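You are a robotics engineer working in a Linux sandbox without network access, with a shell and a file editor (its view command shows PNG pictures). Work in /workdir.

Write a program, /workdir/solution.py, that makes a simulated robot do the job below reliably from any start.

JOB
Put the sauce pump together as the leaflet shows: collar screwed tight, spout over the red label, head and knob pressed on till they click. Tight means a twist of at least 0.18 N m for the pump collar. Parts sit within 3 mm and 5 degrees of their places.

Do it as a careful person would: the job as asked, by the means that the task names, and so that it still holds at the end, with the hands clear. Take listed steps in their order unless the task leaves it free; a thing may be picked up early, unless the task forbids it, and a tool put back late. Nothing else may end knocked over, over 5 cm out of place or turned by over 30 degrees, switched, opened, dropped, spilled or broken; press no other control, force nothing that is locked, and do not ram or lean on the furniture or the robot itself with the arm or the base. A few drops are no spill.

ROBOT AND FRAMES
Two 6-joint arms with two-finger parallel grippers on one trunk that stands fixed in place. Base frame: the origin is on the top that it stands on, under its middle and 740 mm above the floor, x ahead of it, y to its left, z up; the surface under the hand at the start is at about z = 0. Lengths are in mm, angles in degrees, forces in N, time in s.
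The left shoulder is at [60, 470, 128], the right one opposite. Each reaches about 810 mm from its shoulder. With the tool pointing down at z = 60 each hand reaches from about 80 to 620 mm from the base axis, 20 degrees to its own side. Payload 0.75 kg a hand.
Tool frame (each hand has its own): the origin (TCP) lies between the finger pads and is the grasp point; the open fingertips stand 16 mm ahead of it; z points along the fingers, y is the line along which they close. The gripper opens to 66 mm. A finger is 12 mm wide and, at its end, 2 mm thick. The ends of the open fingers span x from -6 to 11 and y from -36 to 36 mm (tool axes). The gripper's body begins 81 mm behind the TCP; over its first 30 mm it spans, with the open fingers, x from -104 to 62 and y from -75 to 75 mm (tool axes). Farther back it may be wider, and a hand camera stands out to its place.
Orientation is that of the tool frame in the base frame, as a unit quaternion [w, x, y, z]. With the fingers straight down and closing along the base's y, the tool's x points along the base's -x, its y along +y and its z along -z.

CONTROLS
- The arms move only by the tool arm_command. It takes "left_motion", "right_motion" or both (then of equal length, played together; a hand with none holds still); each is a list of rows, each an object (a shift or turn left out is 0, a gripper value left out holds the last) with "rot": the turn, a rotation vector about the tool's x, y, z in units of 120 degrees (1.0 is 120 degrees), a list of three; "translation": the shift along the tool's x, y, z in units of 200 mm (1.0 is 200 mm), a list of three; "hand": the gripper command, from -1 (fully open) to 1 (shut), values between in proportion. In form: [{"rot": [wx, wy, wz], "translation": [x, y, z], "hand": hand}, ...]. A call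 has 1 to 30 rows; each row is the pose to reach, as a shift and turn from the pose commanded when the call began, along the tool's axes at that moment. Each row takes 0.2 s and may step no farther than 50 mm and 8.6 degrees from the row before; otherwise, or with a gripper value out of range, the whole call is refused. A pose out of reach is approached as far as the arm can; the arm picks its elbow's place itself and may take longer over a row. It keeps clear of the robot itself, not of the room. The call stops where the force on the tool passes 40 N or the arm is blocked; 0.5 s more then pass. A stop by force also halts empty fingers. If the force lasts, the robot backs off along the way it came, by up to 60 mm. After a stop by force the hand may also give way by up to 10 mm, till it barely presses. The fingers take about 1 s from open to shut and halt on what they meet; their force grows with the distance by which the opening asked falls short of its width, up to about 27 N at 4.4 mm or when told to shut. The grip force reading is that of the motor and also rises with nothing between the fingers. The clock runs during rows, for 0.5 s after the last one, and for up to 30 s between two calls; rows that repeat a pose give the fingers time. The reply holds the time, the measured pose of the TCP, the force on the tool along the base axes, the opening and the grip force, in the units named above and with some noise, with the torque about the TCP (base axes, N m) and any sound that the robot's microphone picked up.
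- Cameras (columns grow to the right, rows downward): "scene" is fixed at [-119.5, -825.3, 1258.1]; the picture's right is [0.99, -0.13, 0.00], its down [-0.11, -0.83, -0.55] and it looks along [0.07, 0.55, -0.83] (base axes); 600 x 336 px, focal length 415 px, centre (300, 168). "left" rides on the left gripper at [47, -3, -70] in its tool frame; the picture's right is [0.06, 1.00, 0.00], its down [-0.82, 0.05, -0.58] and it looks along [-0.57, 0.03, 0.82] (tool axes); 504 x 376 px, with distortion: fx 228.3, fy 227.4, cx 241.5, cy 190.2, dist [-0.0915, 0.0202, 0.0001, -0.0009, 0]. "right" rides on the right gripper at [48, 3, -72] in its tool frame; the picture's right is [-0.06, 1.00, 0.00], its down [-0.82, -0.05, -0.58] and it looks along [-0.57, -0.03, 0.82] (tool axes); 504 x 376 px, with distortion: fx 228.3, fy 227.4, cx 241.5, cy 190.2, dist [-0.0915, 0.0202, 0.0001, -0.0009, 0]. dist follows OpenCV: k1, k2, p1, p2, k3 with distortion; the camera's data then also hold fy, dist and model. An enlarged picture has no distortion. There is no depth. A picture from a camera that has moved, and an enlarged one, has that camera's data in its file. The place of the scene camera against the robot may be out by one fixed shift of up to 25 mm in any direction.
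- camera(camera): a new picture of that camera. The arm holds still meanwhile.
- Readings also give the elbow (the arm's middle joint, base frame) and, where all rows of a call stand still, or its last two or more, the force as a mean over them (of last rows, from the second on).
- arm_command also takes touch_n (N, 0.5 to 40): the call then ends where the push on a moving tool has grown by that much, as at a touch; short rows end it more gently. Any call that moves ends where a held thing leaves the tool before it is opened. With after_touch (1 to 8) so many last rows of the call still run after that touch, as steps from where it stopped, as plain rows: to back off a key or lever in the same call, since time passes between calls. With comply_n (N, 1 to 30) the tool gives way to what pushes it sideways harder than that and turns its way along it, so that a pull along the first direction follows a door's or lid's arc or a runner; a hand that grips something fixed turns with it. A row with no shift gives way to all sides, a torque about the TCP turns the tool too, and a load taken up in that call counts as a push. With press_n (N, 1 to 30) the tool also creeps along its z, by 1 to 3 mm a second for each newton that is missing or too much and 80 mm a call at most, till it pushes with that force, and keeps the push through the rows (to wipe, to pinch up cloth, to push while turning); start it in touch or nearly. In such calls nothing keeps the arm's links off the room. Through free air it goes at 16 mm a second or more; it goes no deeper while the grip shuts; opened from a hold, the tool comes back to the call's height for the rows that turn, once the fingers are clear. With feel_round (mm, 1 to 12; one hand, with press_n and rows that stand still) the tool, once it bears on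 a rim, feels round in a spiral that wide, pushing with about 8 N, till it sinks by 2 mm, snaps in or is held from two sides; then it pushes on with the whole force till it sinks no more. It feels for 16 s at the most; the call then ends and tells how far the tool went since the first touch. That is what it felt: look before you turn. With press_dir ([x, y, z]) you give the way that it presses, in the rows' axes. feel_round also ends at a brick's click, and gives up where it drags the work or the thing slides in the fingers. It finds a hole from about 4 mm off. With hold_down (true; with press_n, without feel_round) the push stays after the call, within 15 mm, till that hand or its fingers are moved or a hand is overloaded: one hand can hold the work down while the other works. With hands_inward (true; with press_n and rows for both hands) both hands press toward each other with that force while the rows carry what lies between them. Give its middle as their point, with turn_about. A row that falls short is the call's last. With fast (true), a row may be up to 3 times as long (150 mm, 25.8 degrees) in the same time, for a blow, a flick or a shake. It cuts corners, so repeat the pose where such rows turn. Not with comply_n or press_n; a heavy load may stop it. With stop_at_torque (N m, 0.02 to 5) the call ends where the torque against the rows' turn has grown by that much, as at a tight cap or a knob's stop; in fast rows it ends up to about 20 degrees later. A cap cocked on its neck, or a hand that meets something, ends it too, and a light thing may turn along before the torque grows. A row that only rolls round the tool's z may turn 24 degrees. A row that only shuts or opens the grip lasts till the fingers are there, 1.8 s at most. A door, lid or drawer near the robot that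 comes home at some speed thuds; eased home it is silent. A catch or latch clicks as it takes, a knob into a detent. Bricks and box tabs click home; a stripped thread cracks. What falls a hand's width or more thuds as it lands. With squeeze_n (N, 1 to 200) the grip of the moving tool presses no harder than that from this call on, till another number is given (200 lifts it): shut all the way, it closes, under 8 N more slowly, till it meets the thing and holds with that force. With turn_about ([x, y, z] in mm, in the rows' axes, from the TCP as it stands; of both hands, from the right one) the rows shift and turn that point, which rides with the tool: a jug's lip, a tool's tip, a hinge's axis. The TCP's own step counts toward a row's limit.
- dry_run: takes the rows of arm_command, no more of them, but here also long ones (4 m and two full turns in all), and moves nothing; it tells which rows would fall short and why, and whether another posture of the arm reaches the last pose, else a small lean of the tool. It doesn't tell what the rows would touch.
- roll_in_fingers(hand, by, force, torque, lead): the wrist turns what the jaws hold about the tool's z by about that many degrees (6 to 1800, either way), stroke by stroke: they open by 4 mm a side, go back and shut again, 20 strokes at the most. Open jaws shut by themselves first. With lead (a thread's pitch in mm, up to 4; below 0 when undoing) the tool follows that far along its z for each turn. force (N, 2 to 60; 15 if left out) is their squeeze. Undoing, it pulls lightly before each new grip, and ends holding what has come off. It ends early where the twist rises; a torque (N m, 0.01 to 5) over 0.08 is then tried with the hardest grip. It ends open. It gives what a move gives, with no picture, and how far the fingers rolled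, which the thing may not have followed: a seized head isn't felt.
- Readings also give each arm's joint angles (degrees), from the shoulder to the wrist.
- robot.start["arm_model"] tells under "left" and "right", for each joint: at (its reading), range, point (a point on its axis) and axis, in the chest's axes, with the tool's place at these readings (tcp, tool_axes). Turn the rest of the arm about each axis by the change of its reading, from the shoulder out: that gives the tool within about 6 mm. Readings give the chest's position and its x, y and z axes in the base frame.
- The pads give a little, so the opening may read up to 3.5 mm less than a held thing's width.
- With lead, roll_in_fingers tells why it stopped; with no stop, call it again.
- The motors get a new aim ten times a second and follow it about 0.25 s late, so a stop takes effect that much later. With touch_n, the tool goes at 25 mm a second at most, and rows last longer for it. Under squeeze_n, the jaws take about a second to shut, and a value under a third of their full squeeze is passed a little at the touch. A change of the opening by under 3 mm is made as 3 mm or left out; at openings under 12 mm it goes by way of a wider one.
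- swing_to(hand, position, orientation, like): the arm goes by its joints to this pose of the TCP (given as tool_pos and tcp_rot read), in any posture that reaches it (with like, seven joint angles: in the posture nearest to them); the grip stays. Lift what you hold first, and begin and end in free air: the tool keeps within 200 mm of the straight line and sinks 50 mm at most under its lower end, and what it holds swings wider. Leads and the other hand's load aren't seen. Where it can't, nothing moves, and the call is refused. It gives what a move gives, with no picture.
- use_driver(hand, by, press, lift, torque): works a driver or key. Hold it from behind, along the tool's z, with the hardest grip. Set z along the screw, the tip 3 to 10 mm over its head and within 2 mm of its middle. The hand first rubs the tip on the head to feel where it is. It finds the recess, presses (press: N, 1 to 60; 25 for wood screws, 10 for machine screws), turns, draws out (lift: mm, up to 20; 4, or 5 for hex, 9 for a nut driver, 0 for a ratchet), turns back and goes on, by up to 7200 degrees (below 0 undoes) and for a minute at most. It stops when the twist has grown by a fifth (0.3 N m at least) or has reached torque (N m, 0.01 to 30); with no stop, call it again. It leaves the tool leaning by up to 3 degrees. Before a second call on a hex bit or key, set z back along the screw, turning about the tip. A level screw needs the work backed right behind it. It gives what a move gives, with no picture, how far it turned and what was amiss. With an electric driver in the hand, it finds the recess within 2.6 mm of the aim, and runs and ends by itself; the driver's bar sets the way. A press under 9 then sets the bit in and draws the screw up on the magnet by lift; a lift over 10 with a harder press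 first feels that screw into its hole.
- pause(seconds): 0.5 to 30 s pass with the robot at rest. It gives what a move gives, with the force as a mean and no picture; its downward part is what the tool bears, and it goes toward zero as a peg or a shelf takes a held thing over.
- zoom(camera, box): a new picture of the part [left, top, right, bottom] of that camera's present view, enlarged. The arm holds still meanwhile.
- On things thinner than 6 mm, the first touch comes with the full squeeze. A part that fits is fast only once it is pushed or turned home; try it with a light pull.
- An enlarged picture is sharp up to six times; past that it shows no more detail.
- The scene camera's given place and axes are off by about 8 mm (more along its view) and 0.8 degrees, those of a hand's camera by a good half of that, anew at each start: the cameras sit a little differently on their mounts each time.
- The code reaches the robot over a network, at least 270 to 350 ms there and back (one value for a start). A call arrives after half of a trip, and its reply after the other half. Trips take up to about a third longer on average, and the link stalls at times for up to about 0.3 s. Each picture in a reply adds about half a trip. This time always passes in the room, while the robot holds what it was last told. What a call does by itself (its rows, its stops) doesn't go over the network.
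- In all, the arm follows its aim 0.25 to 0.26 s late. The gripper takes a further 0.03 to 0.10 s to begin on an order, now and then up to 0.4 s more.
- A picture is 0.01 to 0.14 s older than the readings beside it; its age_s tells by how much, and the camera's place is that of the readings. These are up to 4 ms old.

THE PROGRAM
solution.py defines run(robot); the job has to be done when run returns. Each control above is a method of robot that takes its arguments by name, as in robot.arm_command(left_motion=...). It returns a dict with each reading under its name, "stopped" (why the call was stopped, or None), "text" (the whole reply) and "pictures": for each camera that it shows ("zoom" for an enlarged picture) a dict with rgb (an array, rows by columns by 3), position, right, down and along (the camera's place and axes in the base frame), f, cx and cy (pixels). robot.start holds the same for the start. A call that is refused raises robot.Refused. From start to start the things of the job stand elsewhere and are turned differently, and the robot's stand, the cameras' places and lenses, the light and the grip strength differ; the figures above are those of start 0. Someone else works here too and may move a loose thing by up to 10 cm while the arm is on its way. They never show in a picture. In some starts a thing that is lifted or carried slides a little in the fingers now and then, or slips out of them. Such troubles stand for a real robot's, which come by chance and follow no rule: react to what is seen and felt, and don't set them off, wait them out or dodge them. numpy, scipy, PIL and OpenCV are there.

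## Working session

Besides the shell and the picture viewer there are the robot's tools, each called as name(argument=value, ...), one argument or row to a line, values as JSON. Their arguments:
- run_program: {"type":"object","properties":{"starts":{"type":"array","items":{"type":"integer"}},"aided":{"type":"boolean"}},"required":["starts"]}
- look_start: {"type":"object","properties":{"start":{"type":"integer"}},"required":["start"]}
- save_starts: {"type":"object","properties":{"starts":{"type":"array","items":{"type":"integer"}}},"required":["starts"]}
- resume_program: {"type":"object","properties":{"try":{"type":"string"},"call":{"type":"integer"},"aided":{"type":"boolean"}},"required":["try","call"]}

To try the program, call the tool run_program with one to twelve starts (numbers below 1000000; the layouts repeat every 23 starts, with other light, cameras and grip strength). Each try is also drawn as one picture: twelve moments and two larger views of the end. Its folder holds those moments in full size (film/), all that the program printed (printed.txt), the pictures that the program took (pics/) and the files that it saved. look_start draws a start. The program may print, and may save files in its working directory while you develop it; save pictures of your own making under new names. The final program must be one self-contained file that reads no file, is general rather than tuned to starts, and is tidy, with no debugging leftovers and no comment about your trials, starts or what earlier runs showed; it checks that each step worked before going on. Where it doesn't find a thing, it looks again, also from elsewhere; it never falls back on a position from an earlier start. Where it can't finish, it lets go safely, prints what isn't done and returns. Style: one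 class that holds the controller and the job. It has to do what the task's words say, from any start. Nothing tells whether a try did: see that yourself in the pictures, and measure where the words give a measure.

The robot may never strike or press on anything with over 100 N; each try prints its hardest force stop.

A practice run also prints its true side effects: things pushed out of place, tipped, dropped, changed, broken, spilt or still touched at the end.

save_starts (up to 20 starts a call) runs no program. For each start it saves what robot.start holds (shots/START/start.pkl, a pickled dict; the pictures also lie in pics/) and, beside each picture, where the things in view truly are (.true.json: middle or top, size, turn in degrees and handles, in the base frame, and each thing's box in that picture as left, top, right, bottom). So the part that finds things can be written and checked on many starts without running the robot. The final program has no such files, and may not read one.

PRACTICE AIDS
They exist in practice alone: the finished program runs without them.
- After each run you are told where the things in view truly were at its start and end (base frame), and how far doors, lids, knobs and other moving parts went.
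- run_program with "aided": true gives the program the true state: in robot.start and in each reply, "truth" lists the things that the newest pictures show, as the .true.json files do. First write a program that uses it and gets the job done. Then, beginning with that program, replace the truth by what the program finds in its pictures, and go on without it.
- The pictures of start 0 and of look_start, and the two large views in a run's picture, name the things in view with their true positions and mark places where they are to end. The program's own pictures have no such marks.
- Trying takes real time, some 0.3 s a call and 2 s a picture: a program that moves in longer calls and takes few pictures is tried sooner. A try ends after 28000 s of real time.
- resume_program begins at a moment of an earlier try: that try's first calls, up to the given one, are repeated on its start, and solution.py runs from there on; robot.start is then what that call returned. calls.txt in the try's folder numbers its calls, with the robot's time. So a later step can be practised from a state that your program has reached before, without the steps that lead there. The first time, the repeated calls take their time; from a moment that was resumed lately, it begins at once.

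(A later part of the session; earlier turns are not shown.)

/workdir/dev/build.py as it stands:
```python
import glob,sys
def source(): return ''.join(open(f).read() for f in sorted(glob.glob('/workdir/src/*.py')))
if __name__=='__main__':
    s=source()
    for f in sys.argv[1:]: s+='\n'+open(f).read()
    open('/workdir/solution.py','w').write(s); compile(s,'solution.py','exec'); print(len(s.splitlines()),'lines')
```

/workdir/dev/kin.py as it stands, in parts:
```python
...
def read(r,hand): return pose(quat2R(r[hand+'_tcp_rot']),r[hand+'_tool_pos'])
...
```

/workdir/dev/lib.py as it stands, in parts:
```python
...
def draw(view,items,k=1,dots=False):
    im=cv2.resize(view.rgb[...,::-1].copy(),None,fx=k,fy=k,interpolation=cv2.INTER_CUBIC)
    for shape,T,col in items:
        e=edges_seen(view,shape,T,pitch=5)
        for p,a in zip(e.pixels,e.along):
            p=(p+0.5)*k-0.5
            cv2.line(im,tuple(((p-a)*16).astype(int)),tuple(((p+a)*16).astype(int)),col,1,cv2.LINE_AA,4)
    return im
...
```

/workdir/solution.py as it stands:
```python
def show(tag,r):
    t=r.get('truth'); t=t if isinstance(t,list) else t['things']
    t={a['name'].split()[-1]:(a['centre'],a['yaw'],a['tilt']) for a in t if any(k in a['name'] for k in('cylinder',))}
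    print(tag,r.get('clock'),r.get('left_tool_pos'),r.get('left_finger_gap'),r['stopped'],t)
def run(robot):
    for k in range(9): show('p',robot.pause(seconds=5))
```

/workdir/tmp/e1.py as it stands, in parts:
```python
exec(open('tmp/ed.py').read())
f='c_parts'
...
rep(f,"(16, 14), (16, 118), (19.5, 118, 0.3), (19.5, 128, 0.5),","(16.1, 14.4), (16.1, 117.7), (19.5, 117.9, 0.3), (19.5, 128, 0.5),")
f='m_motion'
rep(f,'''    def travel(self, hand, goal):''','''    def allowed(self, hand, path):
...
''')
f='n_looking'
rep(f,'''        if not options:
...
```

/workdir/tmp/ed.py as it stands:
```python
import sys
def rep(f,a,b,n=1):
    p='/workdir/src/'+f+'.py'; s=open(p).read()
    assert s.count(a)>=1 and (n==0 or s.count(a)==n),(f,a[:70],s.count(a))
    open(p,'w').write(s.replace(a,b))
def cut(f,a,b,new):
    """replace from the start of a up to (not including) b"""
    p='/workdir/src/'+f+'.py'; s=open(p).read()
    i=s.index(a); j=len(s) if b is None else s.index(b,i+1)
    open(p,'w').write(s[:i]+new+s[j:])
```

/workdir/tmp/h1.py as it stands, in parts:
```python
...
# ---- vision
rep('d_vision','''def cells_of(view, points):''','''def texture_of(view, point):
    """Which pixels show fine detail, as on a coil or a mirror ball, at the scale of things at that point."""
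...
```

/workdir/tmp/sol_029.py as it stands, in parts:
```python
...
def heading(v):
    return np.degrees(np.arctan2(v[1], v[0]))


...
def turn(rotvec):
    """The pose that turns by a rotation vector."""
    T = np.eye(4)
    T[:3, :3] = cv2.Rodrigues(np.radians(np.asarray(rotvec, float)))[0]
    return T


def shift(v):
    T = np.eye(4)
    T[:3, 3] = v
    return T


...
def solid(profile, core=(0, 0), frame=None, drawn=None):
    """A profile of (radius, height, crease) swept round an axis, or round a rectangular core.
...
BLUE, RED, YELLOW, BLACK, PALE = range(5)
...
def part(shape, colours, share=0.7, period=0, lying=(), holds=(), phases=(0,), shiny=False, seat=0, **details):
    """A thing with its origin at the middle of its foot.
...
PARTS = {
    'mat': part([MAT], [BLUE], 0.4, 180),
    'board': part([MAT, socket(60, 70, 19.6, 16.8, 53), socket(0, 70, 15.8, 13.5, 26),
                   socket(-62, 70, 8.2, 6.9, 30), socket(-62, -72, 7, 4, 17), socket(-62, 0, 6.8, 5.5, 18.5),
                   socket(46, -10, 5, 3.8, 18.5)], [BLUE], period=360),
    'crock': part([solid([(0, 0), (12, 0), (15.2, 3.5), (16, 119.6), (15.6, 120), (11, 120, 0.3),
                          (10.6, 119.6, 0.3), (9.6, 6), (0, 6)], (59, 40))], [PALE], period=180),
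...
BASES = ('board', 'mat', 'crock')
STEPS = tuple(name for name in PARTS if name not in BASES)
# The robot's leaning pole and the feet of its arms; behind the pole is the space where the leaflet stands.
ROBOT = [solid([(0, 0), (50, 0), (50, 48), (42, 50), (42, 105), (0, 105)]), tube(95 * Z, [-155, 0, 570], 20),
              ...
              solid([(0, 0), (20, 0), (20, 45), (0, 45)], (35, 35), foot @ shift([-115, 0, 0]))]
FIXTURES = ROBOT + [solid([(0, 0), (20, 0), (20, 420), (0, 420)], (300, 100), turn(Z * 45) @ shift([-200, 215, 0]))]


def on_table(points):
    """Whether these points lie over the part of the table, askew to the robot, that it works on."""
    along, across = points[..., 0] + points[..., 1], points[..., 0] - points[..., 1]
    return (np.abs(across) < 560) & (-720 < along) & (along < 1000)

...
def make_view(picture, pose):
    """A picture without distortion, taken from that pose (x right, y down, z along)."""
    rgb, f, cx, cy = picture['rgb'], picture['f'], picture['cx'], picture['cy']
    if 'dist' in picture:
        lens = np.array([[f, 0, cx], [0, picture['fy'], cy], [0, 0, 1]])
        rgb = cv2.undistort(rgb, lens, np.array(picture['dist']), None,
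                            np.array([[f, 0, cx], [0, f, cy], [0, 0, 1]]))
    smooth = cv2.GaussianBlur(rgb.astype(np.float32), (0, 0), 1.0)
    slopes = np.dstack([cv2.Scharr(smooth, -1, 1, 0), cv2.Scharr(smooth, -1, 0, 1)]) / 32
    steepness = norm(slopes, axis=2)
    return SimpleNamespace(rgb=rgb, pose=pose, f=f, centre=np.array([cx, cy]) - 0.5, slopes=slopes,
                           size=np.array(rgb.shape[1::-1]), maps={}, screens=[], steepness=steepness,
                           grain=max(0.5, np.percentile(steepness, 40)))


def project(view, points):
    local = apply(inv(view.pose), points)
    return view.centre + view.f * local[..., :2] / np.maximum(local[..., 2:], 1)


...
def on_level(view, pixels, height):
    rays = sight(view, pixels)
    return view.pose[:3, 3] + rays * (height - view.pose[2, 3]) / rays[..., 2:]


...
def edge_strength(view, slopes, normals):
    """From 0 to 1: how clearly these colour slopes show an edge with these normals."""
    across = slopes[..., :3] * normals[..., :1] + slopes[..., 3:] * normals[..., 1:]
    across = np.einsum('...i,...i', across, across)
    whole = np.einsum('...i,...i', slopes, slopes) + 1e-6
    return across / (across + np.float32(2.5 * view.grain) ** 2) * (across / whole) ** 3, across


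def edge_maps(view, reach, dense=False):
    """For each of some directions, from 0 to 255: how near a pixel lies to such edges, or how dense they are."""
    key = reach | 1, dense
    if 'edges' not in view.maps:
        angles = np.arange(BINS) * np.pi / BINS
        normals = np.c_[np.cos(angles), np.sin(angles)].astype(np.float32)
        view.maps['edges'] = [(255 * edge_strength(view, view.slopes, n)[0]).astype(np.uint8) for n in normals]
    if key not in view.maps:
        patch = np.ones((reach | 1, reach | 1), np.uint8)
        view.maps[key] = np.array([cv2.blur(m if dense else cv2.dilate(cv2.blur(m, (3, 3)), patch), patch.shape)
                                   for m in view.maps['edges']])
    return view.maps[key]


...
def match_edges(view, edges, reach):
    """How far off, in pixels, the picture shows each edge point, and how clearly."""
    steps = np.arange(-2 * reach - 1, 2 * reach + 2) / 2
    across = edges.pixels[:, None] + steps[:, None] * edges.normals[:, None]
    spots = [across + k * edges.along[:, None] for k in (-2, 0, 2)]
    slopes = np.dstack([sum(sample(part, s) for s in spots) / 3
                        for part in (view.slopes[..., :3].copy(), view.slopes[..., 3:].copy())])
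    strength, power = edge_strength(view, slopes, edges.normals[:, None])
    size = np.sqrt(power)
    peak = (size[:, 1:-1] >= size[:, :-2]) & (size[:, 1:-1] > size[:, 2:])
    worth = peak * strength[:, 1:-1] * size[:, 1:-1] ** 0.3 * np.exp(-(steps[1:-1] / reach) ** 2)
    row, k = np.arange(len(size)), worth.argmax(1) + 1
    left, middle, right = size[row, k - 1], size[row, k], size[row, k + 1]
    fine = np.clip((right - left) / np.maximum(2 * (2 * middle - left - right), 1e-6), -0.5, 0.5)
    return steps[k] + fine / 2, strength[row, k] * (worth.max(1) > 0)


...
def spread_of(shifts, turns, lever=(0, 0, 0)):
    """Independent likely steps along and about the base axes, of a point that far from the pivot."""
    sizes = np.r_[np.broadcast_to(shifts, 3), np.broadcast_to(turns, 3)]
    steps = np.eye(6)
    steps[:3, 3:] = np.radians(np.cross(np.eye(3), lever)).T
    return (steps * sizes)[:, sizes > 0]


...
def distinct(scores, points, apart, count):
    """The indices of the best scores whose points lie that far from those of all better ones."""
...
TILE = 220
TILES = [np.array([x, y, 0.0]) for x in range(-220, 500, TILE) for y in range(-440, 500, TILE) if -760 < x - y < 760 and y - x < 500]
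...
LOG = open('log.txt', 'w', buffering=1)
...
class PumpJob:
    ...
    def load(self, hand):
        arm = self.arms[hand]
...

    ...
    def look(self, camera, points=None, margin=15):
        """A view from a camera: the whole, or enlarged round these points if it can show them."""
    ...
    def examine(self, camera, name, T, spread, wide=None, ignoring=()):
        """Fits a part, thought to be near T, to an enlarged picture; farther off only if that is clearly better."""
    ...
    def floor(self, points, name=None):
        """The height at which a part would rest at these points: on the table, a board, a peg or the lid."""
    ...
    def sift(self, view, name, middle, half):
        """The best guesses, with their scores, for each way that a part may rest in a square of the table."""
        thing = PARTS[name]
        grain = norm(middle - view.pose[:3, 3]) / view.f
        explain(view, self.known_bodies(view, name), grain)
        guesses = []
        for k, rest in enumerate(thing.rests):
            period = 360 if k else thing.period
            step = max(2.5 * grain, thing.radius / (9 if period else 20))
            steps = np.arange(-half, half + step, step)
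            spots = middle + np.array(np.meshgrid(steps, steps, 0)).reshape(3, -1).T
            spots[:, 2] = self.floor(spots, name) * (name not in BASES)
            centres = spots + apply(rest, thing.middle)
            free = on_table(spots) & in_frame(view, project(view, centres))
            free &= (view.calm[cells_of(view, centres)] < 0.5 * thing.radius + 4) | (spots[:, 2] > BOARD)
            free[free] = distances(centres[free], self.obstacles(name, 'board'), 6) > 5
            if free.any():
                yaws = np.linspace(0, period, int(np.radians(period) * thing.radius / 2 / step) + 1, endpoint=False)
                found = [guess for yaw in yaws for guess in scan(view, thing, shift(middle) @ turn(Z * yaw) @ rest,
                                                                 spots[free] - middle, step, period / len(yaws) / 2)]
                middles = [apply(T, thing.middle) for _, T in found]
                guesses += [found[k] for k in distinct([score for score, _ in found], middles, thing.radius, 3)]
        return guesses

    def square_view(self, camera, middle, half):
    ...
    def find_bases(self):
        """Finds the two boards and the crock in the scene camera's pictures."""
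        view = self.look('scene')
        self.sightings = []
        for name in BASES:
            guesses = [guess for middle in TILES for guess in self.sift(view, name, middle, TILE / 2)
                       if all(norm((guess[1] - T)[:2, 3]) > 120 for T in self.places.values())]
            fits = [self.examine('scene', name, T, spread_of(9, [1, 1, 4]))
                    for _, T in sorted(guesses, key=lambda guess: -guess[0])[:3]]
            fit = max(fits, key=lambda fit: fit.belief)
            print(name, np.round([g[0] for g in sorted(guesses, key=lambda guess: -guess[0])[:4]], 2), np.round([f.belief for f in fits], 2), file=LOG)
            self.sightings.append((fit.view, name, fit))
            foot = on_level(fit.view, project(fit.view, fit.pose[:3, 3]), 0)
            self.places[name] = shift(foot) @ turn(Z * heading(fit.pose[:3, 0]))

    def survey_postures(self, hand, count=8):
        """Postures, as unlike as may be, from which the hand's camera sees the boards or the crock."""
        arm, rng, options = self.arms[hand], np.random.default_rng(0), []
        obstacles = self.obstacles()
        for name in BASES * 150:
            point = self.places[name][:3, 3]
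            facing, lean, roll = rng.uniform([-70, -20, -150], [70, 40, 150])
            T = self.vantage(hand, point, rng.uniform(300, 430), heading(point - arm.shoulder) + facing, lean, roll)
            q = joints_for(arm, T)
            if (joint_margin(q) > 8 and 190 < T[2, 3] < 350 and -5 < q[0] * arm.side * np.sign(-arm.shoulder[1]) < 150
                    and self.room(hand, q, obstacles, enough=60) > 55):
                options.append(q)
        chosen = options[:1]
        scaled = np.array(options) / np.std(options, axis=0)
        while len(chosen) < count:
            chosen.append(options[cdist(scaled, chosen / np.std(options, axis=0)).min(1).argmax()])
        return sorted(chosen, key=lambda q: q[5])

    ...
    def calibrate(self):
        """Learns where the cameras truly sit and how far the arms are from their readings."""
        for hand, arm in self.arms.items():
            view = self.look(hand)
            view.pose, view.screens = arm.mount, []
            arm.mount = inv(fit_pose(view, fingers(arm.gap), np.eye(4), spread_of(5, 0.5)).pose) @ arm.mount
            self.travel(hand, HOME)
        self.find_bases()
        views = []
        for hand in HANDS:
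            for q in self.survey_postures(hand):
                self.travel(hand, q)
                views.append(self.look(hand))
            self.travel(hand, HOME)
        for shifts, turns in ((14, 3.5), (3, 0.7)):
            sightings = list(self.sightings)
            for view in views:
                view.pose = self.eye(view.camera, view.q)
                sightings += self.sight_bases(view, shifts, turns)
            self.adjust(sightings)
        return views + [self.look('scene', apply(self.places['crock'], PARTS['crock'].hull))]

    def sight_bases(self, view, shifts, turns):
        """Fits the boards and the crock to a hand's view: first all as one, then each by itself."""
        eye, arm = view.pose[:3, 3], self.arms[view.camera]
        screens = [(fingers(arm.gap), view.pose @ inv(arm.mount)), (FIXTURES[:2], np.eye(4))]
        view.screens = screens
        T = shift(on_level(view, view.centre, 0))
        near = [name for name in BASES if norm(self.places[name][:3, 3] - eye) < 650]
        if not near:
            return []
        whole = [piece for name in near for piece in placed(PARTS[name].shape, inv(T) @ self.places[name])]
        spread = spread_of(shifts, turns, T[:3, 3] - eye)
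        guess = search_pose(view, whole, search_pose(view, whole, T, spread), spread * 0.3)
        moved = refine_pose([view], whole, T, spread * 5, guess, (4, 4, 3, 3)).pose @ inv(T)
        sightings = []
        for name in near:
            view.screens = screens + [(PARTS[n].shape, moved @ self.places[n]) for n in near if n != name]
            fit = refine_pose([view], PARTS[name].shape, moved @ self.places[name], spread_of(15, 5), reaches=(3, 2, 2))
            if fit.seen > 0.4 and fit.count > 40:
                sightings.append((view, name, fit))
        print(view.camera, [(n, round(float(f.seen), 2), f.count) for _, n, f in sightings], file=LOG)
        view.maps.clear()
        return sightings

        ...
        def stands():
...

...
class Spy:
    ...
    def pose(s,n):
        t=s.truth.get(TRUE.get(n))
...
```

```bash
cd /workdir && cp tmp/sol_029.py solution.py && cat > tmp/e2.py <<'E'
exec(open('tmp/ed.py').read())
f='c_parts'
rep(f,"""    'crock': part(""","""    'leaflet': part([solid([(0, 0), (2, 0), (2, 4), (0, 4)], (208, 146.5),
                           shift([0, -96.5, 0]) @ turn(63 * X) @ shift([0, 148.5, -4]))], [PALE], 0.6, 360),
    'crock': part(""")
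rep(f,"STEPS = tuple(name for name in PARTS if name not in BASES)","STEPS = tuple(name for name, thing in PARTS.items() if hasattr(thing, 'mate'))")
rep(f,"# The robot's leaning pole and the feet of its arms; behind the pole is the space where the leaflet stands.","# The robot's leaning pole and the feet of its arms.")
cut(f,"FIXTURES = ","\n\ndef on_table","")
rep('m_motion',"FIXTURES","ROBOT"); rep('n_looking',"FIXTURES","ROBOT")
f='n_looking'
cut(f,'''        """Finds the two boards and the crock in''','''    def survey_postures''','''        """Finds the two boards, the crock and the leaflet in the scene camera's pictures. Tells the sightings."""
        view, sightings = self.look('scene'), []
        for name in (*BASES, 'leaflet'):
            guesses = [guess for middle in TILES - 110 * X * (name == 'leaflet')
                       for guess in self.sift(view, name, middle, TILE / 2)
                       if all(norm((guess[1] - T)[:2, 3]) > 120 for n, T in self.places.items() if n != name)]
            fits = [self.examine('scene', name, T, spread_of(9, [1, 1, 4]))
                    for _, T in sorted(guesses, key=lambda guess: -guess[0])[:3]]
            fit = max(fits, key=lambda fit: fit.belief)
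            print(name, np.round([g[0] for g in sorted(guesses, key=lambda guess: -guess[0])[:4]], 2), np.round([f.belief for f in fits], 2), file=LOG)
            sightings += [(fit.view, name, fit)] * (name in BASES)
            foot = on_level(fit.view, project(fit.view, fit.pose[:3, 3]), 0)
            self.places[name] = shift(foot) @ turn(Z * heading(fit.pose[:3, 0]))
        return sightings

''')
rep(f,'''        self.find_bases()
        views = []''','''        from_afar, views = self.find_bases(), []''')
rep(f,"sightings = list(self.sightings)","sightings = list(from_afar)")
rep(f,"self.floor(spots, name) * (name not in BASES)","self.floor(spots, name) * (name in STEPS)")
rep(f,'''                guesses += [found[k] for k in distinct([score for score, _ in found], middles, thing.radius, 3)]
''','''                guesses += [found[k] for k in distinct([score for score, _ in found], middles, thing.radius, 3)]
        view.nearness.clear()
''')
f='d_vision'
rep(f,"slopes=slopes,","slopes=slopes.astype(np.float16),")
rep(f,"maps={}, screens=[], steepness=steepness,","maps={}, nearness={}, screens=[], steepness=steepness,")
rep(f,'''        view.maps['edges'] = [(255 * edge_strength(view, view.slopes, n)[0])''','''        slopes = view.slopes.astype(np.float32)
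        view.maps['edges'] = [(255 * edge_strength(view, slopes, n)[0])''')
rep(f,"if key not in view.maps:","if key not in view.nearness:")
rep(f,"view.maps[key] = np.array","view.nearness[key] = np.array")
rep(f,'''                                   for m in view.maps['edges']])
    return view.maps[key]''','''                                       for m in view.maps['edges']])
    return view.nearness[key]''')
rep(f,"(view.slopes[..., :3].copy(), view.slopes[..., 3:].copy())","(view.slopes[..., :3].astype(np.float32), view.slopes[..., 3:].astype(np.float32))")
rep('n_looking',"        view.maps.clear()\n","        view.maps, view.nearness = {}, {}\n")
E
python3 tmp/e2.py && cat > tmp/l1.py <<'E'
import sys; sys.path.insert(0,'dev')
from lib import *
R=np.array([[1,1],[-1,1]])/2**.5
class Fake:
    def __init__(s,st): s.start=st
    def camera(s,camera): return s.start
    def zoom(s,camera,box):
        p=dict(s.start['pictures']['scene']); k=600/(box[2]-box[0])
        p['rgb']=cv2.warpAffine(p['rgb'],np.array([[k,0,-k*box[0]+(k-1)/2],[0,k,-k*box[1]+(k-1)/2]]),(600,336),flags=cv2.INTER_CUBIC)
        p['f']*=k; p['cx']=(p['cx']-box[0])*k; p['cy']=(p['cy']-box[1])*k
        return {'pictures':{'zoom':p}}
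import time
for s in map(int,sys.argv[1:]):
    J=PumpJob(Fake(pickle.load(open(f'shots/{s}/start.pkl','rb'))))
    for a in J.arms.values(): pass
    t=time.time(); J.find_bases(); T=J.places['leaflet']
    print('==',s,(R@T[:2,3]).round(),(R@(T-J.places['crock'])[:2,3]).round(),round(heading(T[:3,0])),round(time.time()-t))
    cv2.imwrite(f'tmp/lf_{s:02d}.jpg',draw(J.look('scene'),[(PARTS['leaflet'].shape,T,(0,0,255))]))
E
(python3 tmp/l1.py 0 1 2 3 4 5 6 7 8 9 10 11 25 > tmp/o1.txt 2>&1 &); python3 tmp/l1.py 12 13 14 15 16 17 18 19 20 21 22 23 24 > tmp/o2.txt 2>&1; sleep 10; cat tmp/o1.txt tmp/o2.txt | grep -v "^board\|^mat\|^crock" | paste - - | cut -c1-150
```

```text
leaflet [0.3  0.24 0.23 0.23] [0.82 0.25 0.36]	== 0 [-258.  218.] [-292.  375.] 41 29
leaflet [0.35 0.35 0.26 0.25] [0.84 0.83 0.44]	== 1 [-119.  188.] [-275.  331.] 44 28
leaflet [0.32 0.31 0.22 0.21] [0.83 0.82 0.4 ]	== 2 [-135.  182.] [-251.  332.] 33 29
leaflet [0.34 0.3  0.27 0.25] [0.31 0.88 0.4 ]	== 3 [-200.  220.] [-192.  363.] 42 29
leaflet [0.29 0.28 0.26 0.21] [0.75 0.82 0.82]	== 4 [-92. 291.] [-248.  348.] 41 27
leaflet [0.32 0.3  0.26 0.19] [0.81 0.81 0.5 ]	== 5 [-148.  210.] [-259.  353.] 37 27
leaflet [0.42 0.4  0.37 0.37] [0.84 0.84 0.84]	== 6 [-84. 229.] [-219.  307.] 48 30
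leaflet [0.38 0.27 0.21 0.2 ] [0.81 0.5  0.39]	== 7 [-173.  260.] [-279.  366.] 43 27
leaflet [0.29 0.28 0.27 0.26] [0.29 0.8  0.8 ]	== 8 [-39. 222.] [-190.  344.] 45 28
leaflet [0.35 0.32 0.29 0.26] [0.81 0.81 0.16]	== 9 [-95. 183.] [-253.  285.] 55 28
leaflet [0.33 0.3  0.21 0.21] [0.86 0.86 0.3 ]	== 10 [-111.  169.] [-280.  290.] 51 28
leaflet [0.33 0.3  0.25 0.25] [0.81 0.31 0.53]	== 11 [-159.  220.] [-302.  293.] 37 27
leaflet [0.29 0.26 0.24 0.24] [0.53 0.81 0.43]	== 25 [-139.  199.] [-259.  340.] 34 28
leaflet [0.34 0.33 0.33 0.25] [0.82 0.54 0.82]	== 12 [-128.  214.] [-259.  351.] 45 30
leaflet [0.36 0.28 0.24 0.23] [0.62 0.77 0.84]	== 13 [-160.  229.] [-262.  330.] 42 30
leaflet [0.36 0.35 0.34 0.34] [0.8 0.8 0.8]	== 14 [-69. 228.] [-260.  334.] 47 27
leaflet [0.3  0.28 0.27 0.26] [0.82 0.42 0.41]	== 15 [-194.  204.] [-299.  376.] 50 25
leaflet [0.36 0.32 0.29 0.24] [0.52 0.26 0.55]	== 16 [-425.   61.] [-535.  148.] -45 29
leaflet [0.31 0.3  0.22 0.21] [0.84 0.84 0.73]	== 17 [-266.  203.] [-228.  358.] 41 29
leaflet [0.27 0.26 0.22 0.2 ] [0.63 0.63 0.39]	== 18 [-96. 329.] [-221.  391.] 48 27
leaflet [0.38 0.37 0.26 0.23] [0.86 0.87 0.42]	== 19 [-111.  199.] [-318.  315.] 51 27
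leaflet [0.28 0.27 0.26 0.26] [0.86 0.86 0.87]	== 20 [-68. 231.] [-266.  377.] 39 30
leaflet [0.3  0.28 0.27 0.26] [0.8  0.49 0.8 ]	== 21 [-86. 190.] [-242.  318.] 42 27
leaflet [0.35 0.24 0.22 0.22] [0.68 0.46 0.5 ]	== 22 [-207.  198.] [-501.  489.] 48 26
leaflet [0.26 0.25 0.25 0.24] [0.83 0.83 0.61]	== 23 [-319.  235.] [-299.  382.] 41 26
leaflet [0.34 0.31 0.29 0.22] [0.8  0.79 0.57]	== 24 [-149.  209.] [-277.  334.] 43 27
```

```bash
cd /workdir && wc -l src/*.py dev/*.py && cat tmp/xa.py tmp/xb.py tmp/ed.py dev/build.py
```

```text
    86 src/a_geometry.py
   213 src/b_shapes.py
    82 src/c_parts.py
   298 src/d_vision.py
   142 src/e_arm.py
   283 src/m_motion.py
   412 src/n_looking.py
   132 src/o_planning.py
   228 src/p_handling.py
   108 src/q_job.py
     6 dev/build.py
    60 dev/dbg.py
    30 dev/devio.py
    56 dev/kin.py
    28 dev/lib.py
     7 dev/m.py
    17 dev/s.py
    37 dev/shapefit.py
  2225 total
def run(robot): harness(robot,keep=1)
def run(robot):
    def fn(J):
        name='collar'; grip=J.choose_grip(name); hand=grip.hand; arm=J.arms[hand]
        J.hover(name,grip); P(J.reply['text'])
        T=J.places[name]@grip.pose
        P('q',readings_for(arm,T), 'room',J.room(hand,readings_for(arm,T),J.obstacles(name),66,None,60))
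        steps=inv(J.aim_for(hand,arm.q,0))@np.array([J.aim_for(hand,readings_for(arm,T@shift(-d*Z)),0) for d in (50,40,30,20,10,0)])
        rows=[{'translation':(s[:3,3]/200).tolist(),'rot':(rotvec_of(s)/120).tolist()} for s in steps]
        r=J.robot.dry_run(right_motion=rows); P({k:v for k,v in r.items() if k not in('pictures','truth')})
        J.glide(hand,T@shift(-25*Z)); P(J.reply['text']); P([k for k in J.reply])
        J.settle(hand,T@shift(-25*Z)); P(J.reply['text'])
    harness(robot,state='/workdir/runs/026_start46/state_298_piston.pkl',keep=1,fn=fn)
import sys
def rep(f,a,b,n=1):
    p='/workdir/src/'+f+'.py'; s=open(p).read()
    assert s.count(a)>=1 and (n==0 or s.count(a)==n),(f,a[:70],s.count(a))
    open(p,'w').write(s.replace(a,b))
def cut(f,a,b,new):
    """replace from the start of a up to (not including) b"""
    p='/workdir/src/'+f+'.py'; s=open(p).read()
    i=s.index(a); j=len(s) if b is None else s.index(b,i+1)
    open(p,'w').write(s[:i]+new+s[j:])
import glob,sys
def source(): return ''.join(open(f).read() for f in sorted(glob.glob('/workdir/src/*.py')))
if __name__=='__main__':
    s=source()
    for f in sys.argv[1:]: s+='\n'+open(f).read()
    open('/workdir/solution.py','w').write(s); compile(s,'solution.py','exec'); print(len(s.splitlines()),'lines')
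```

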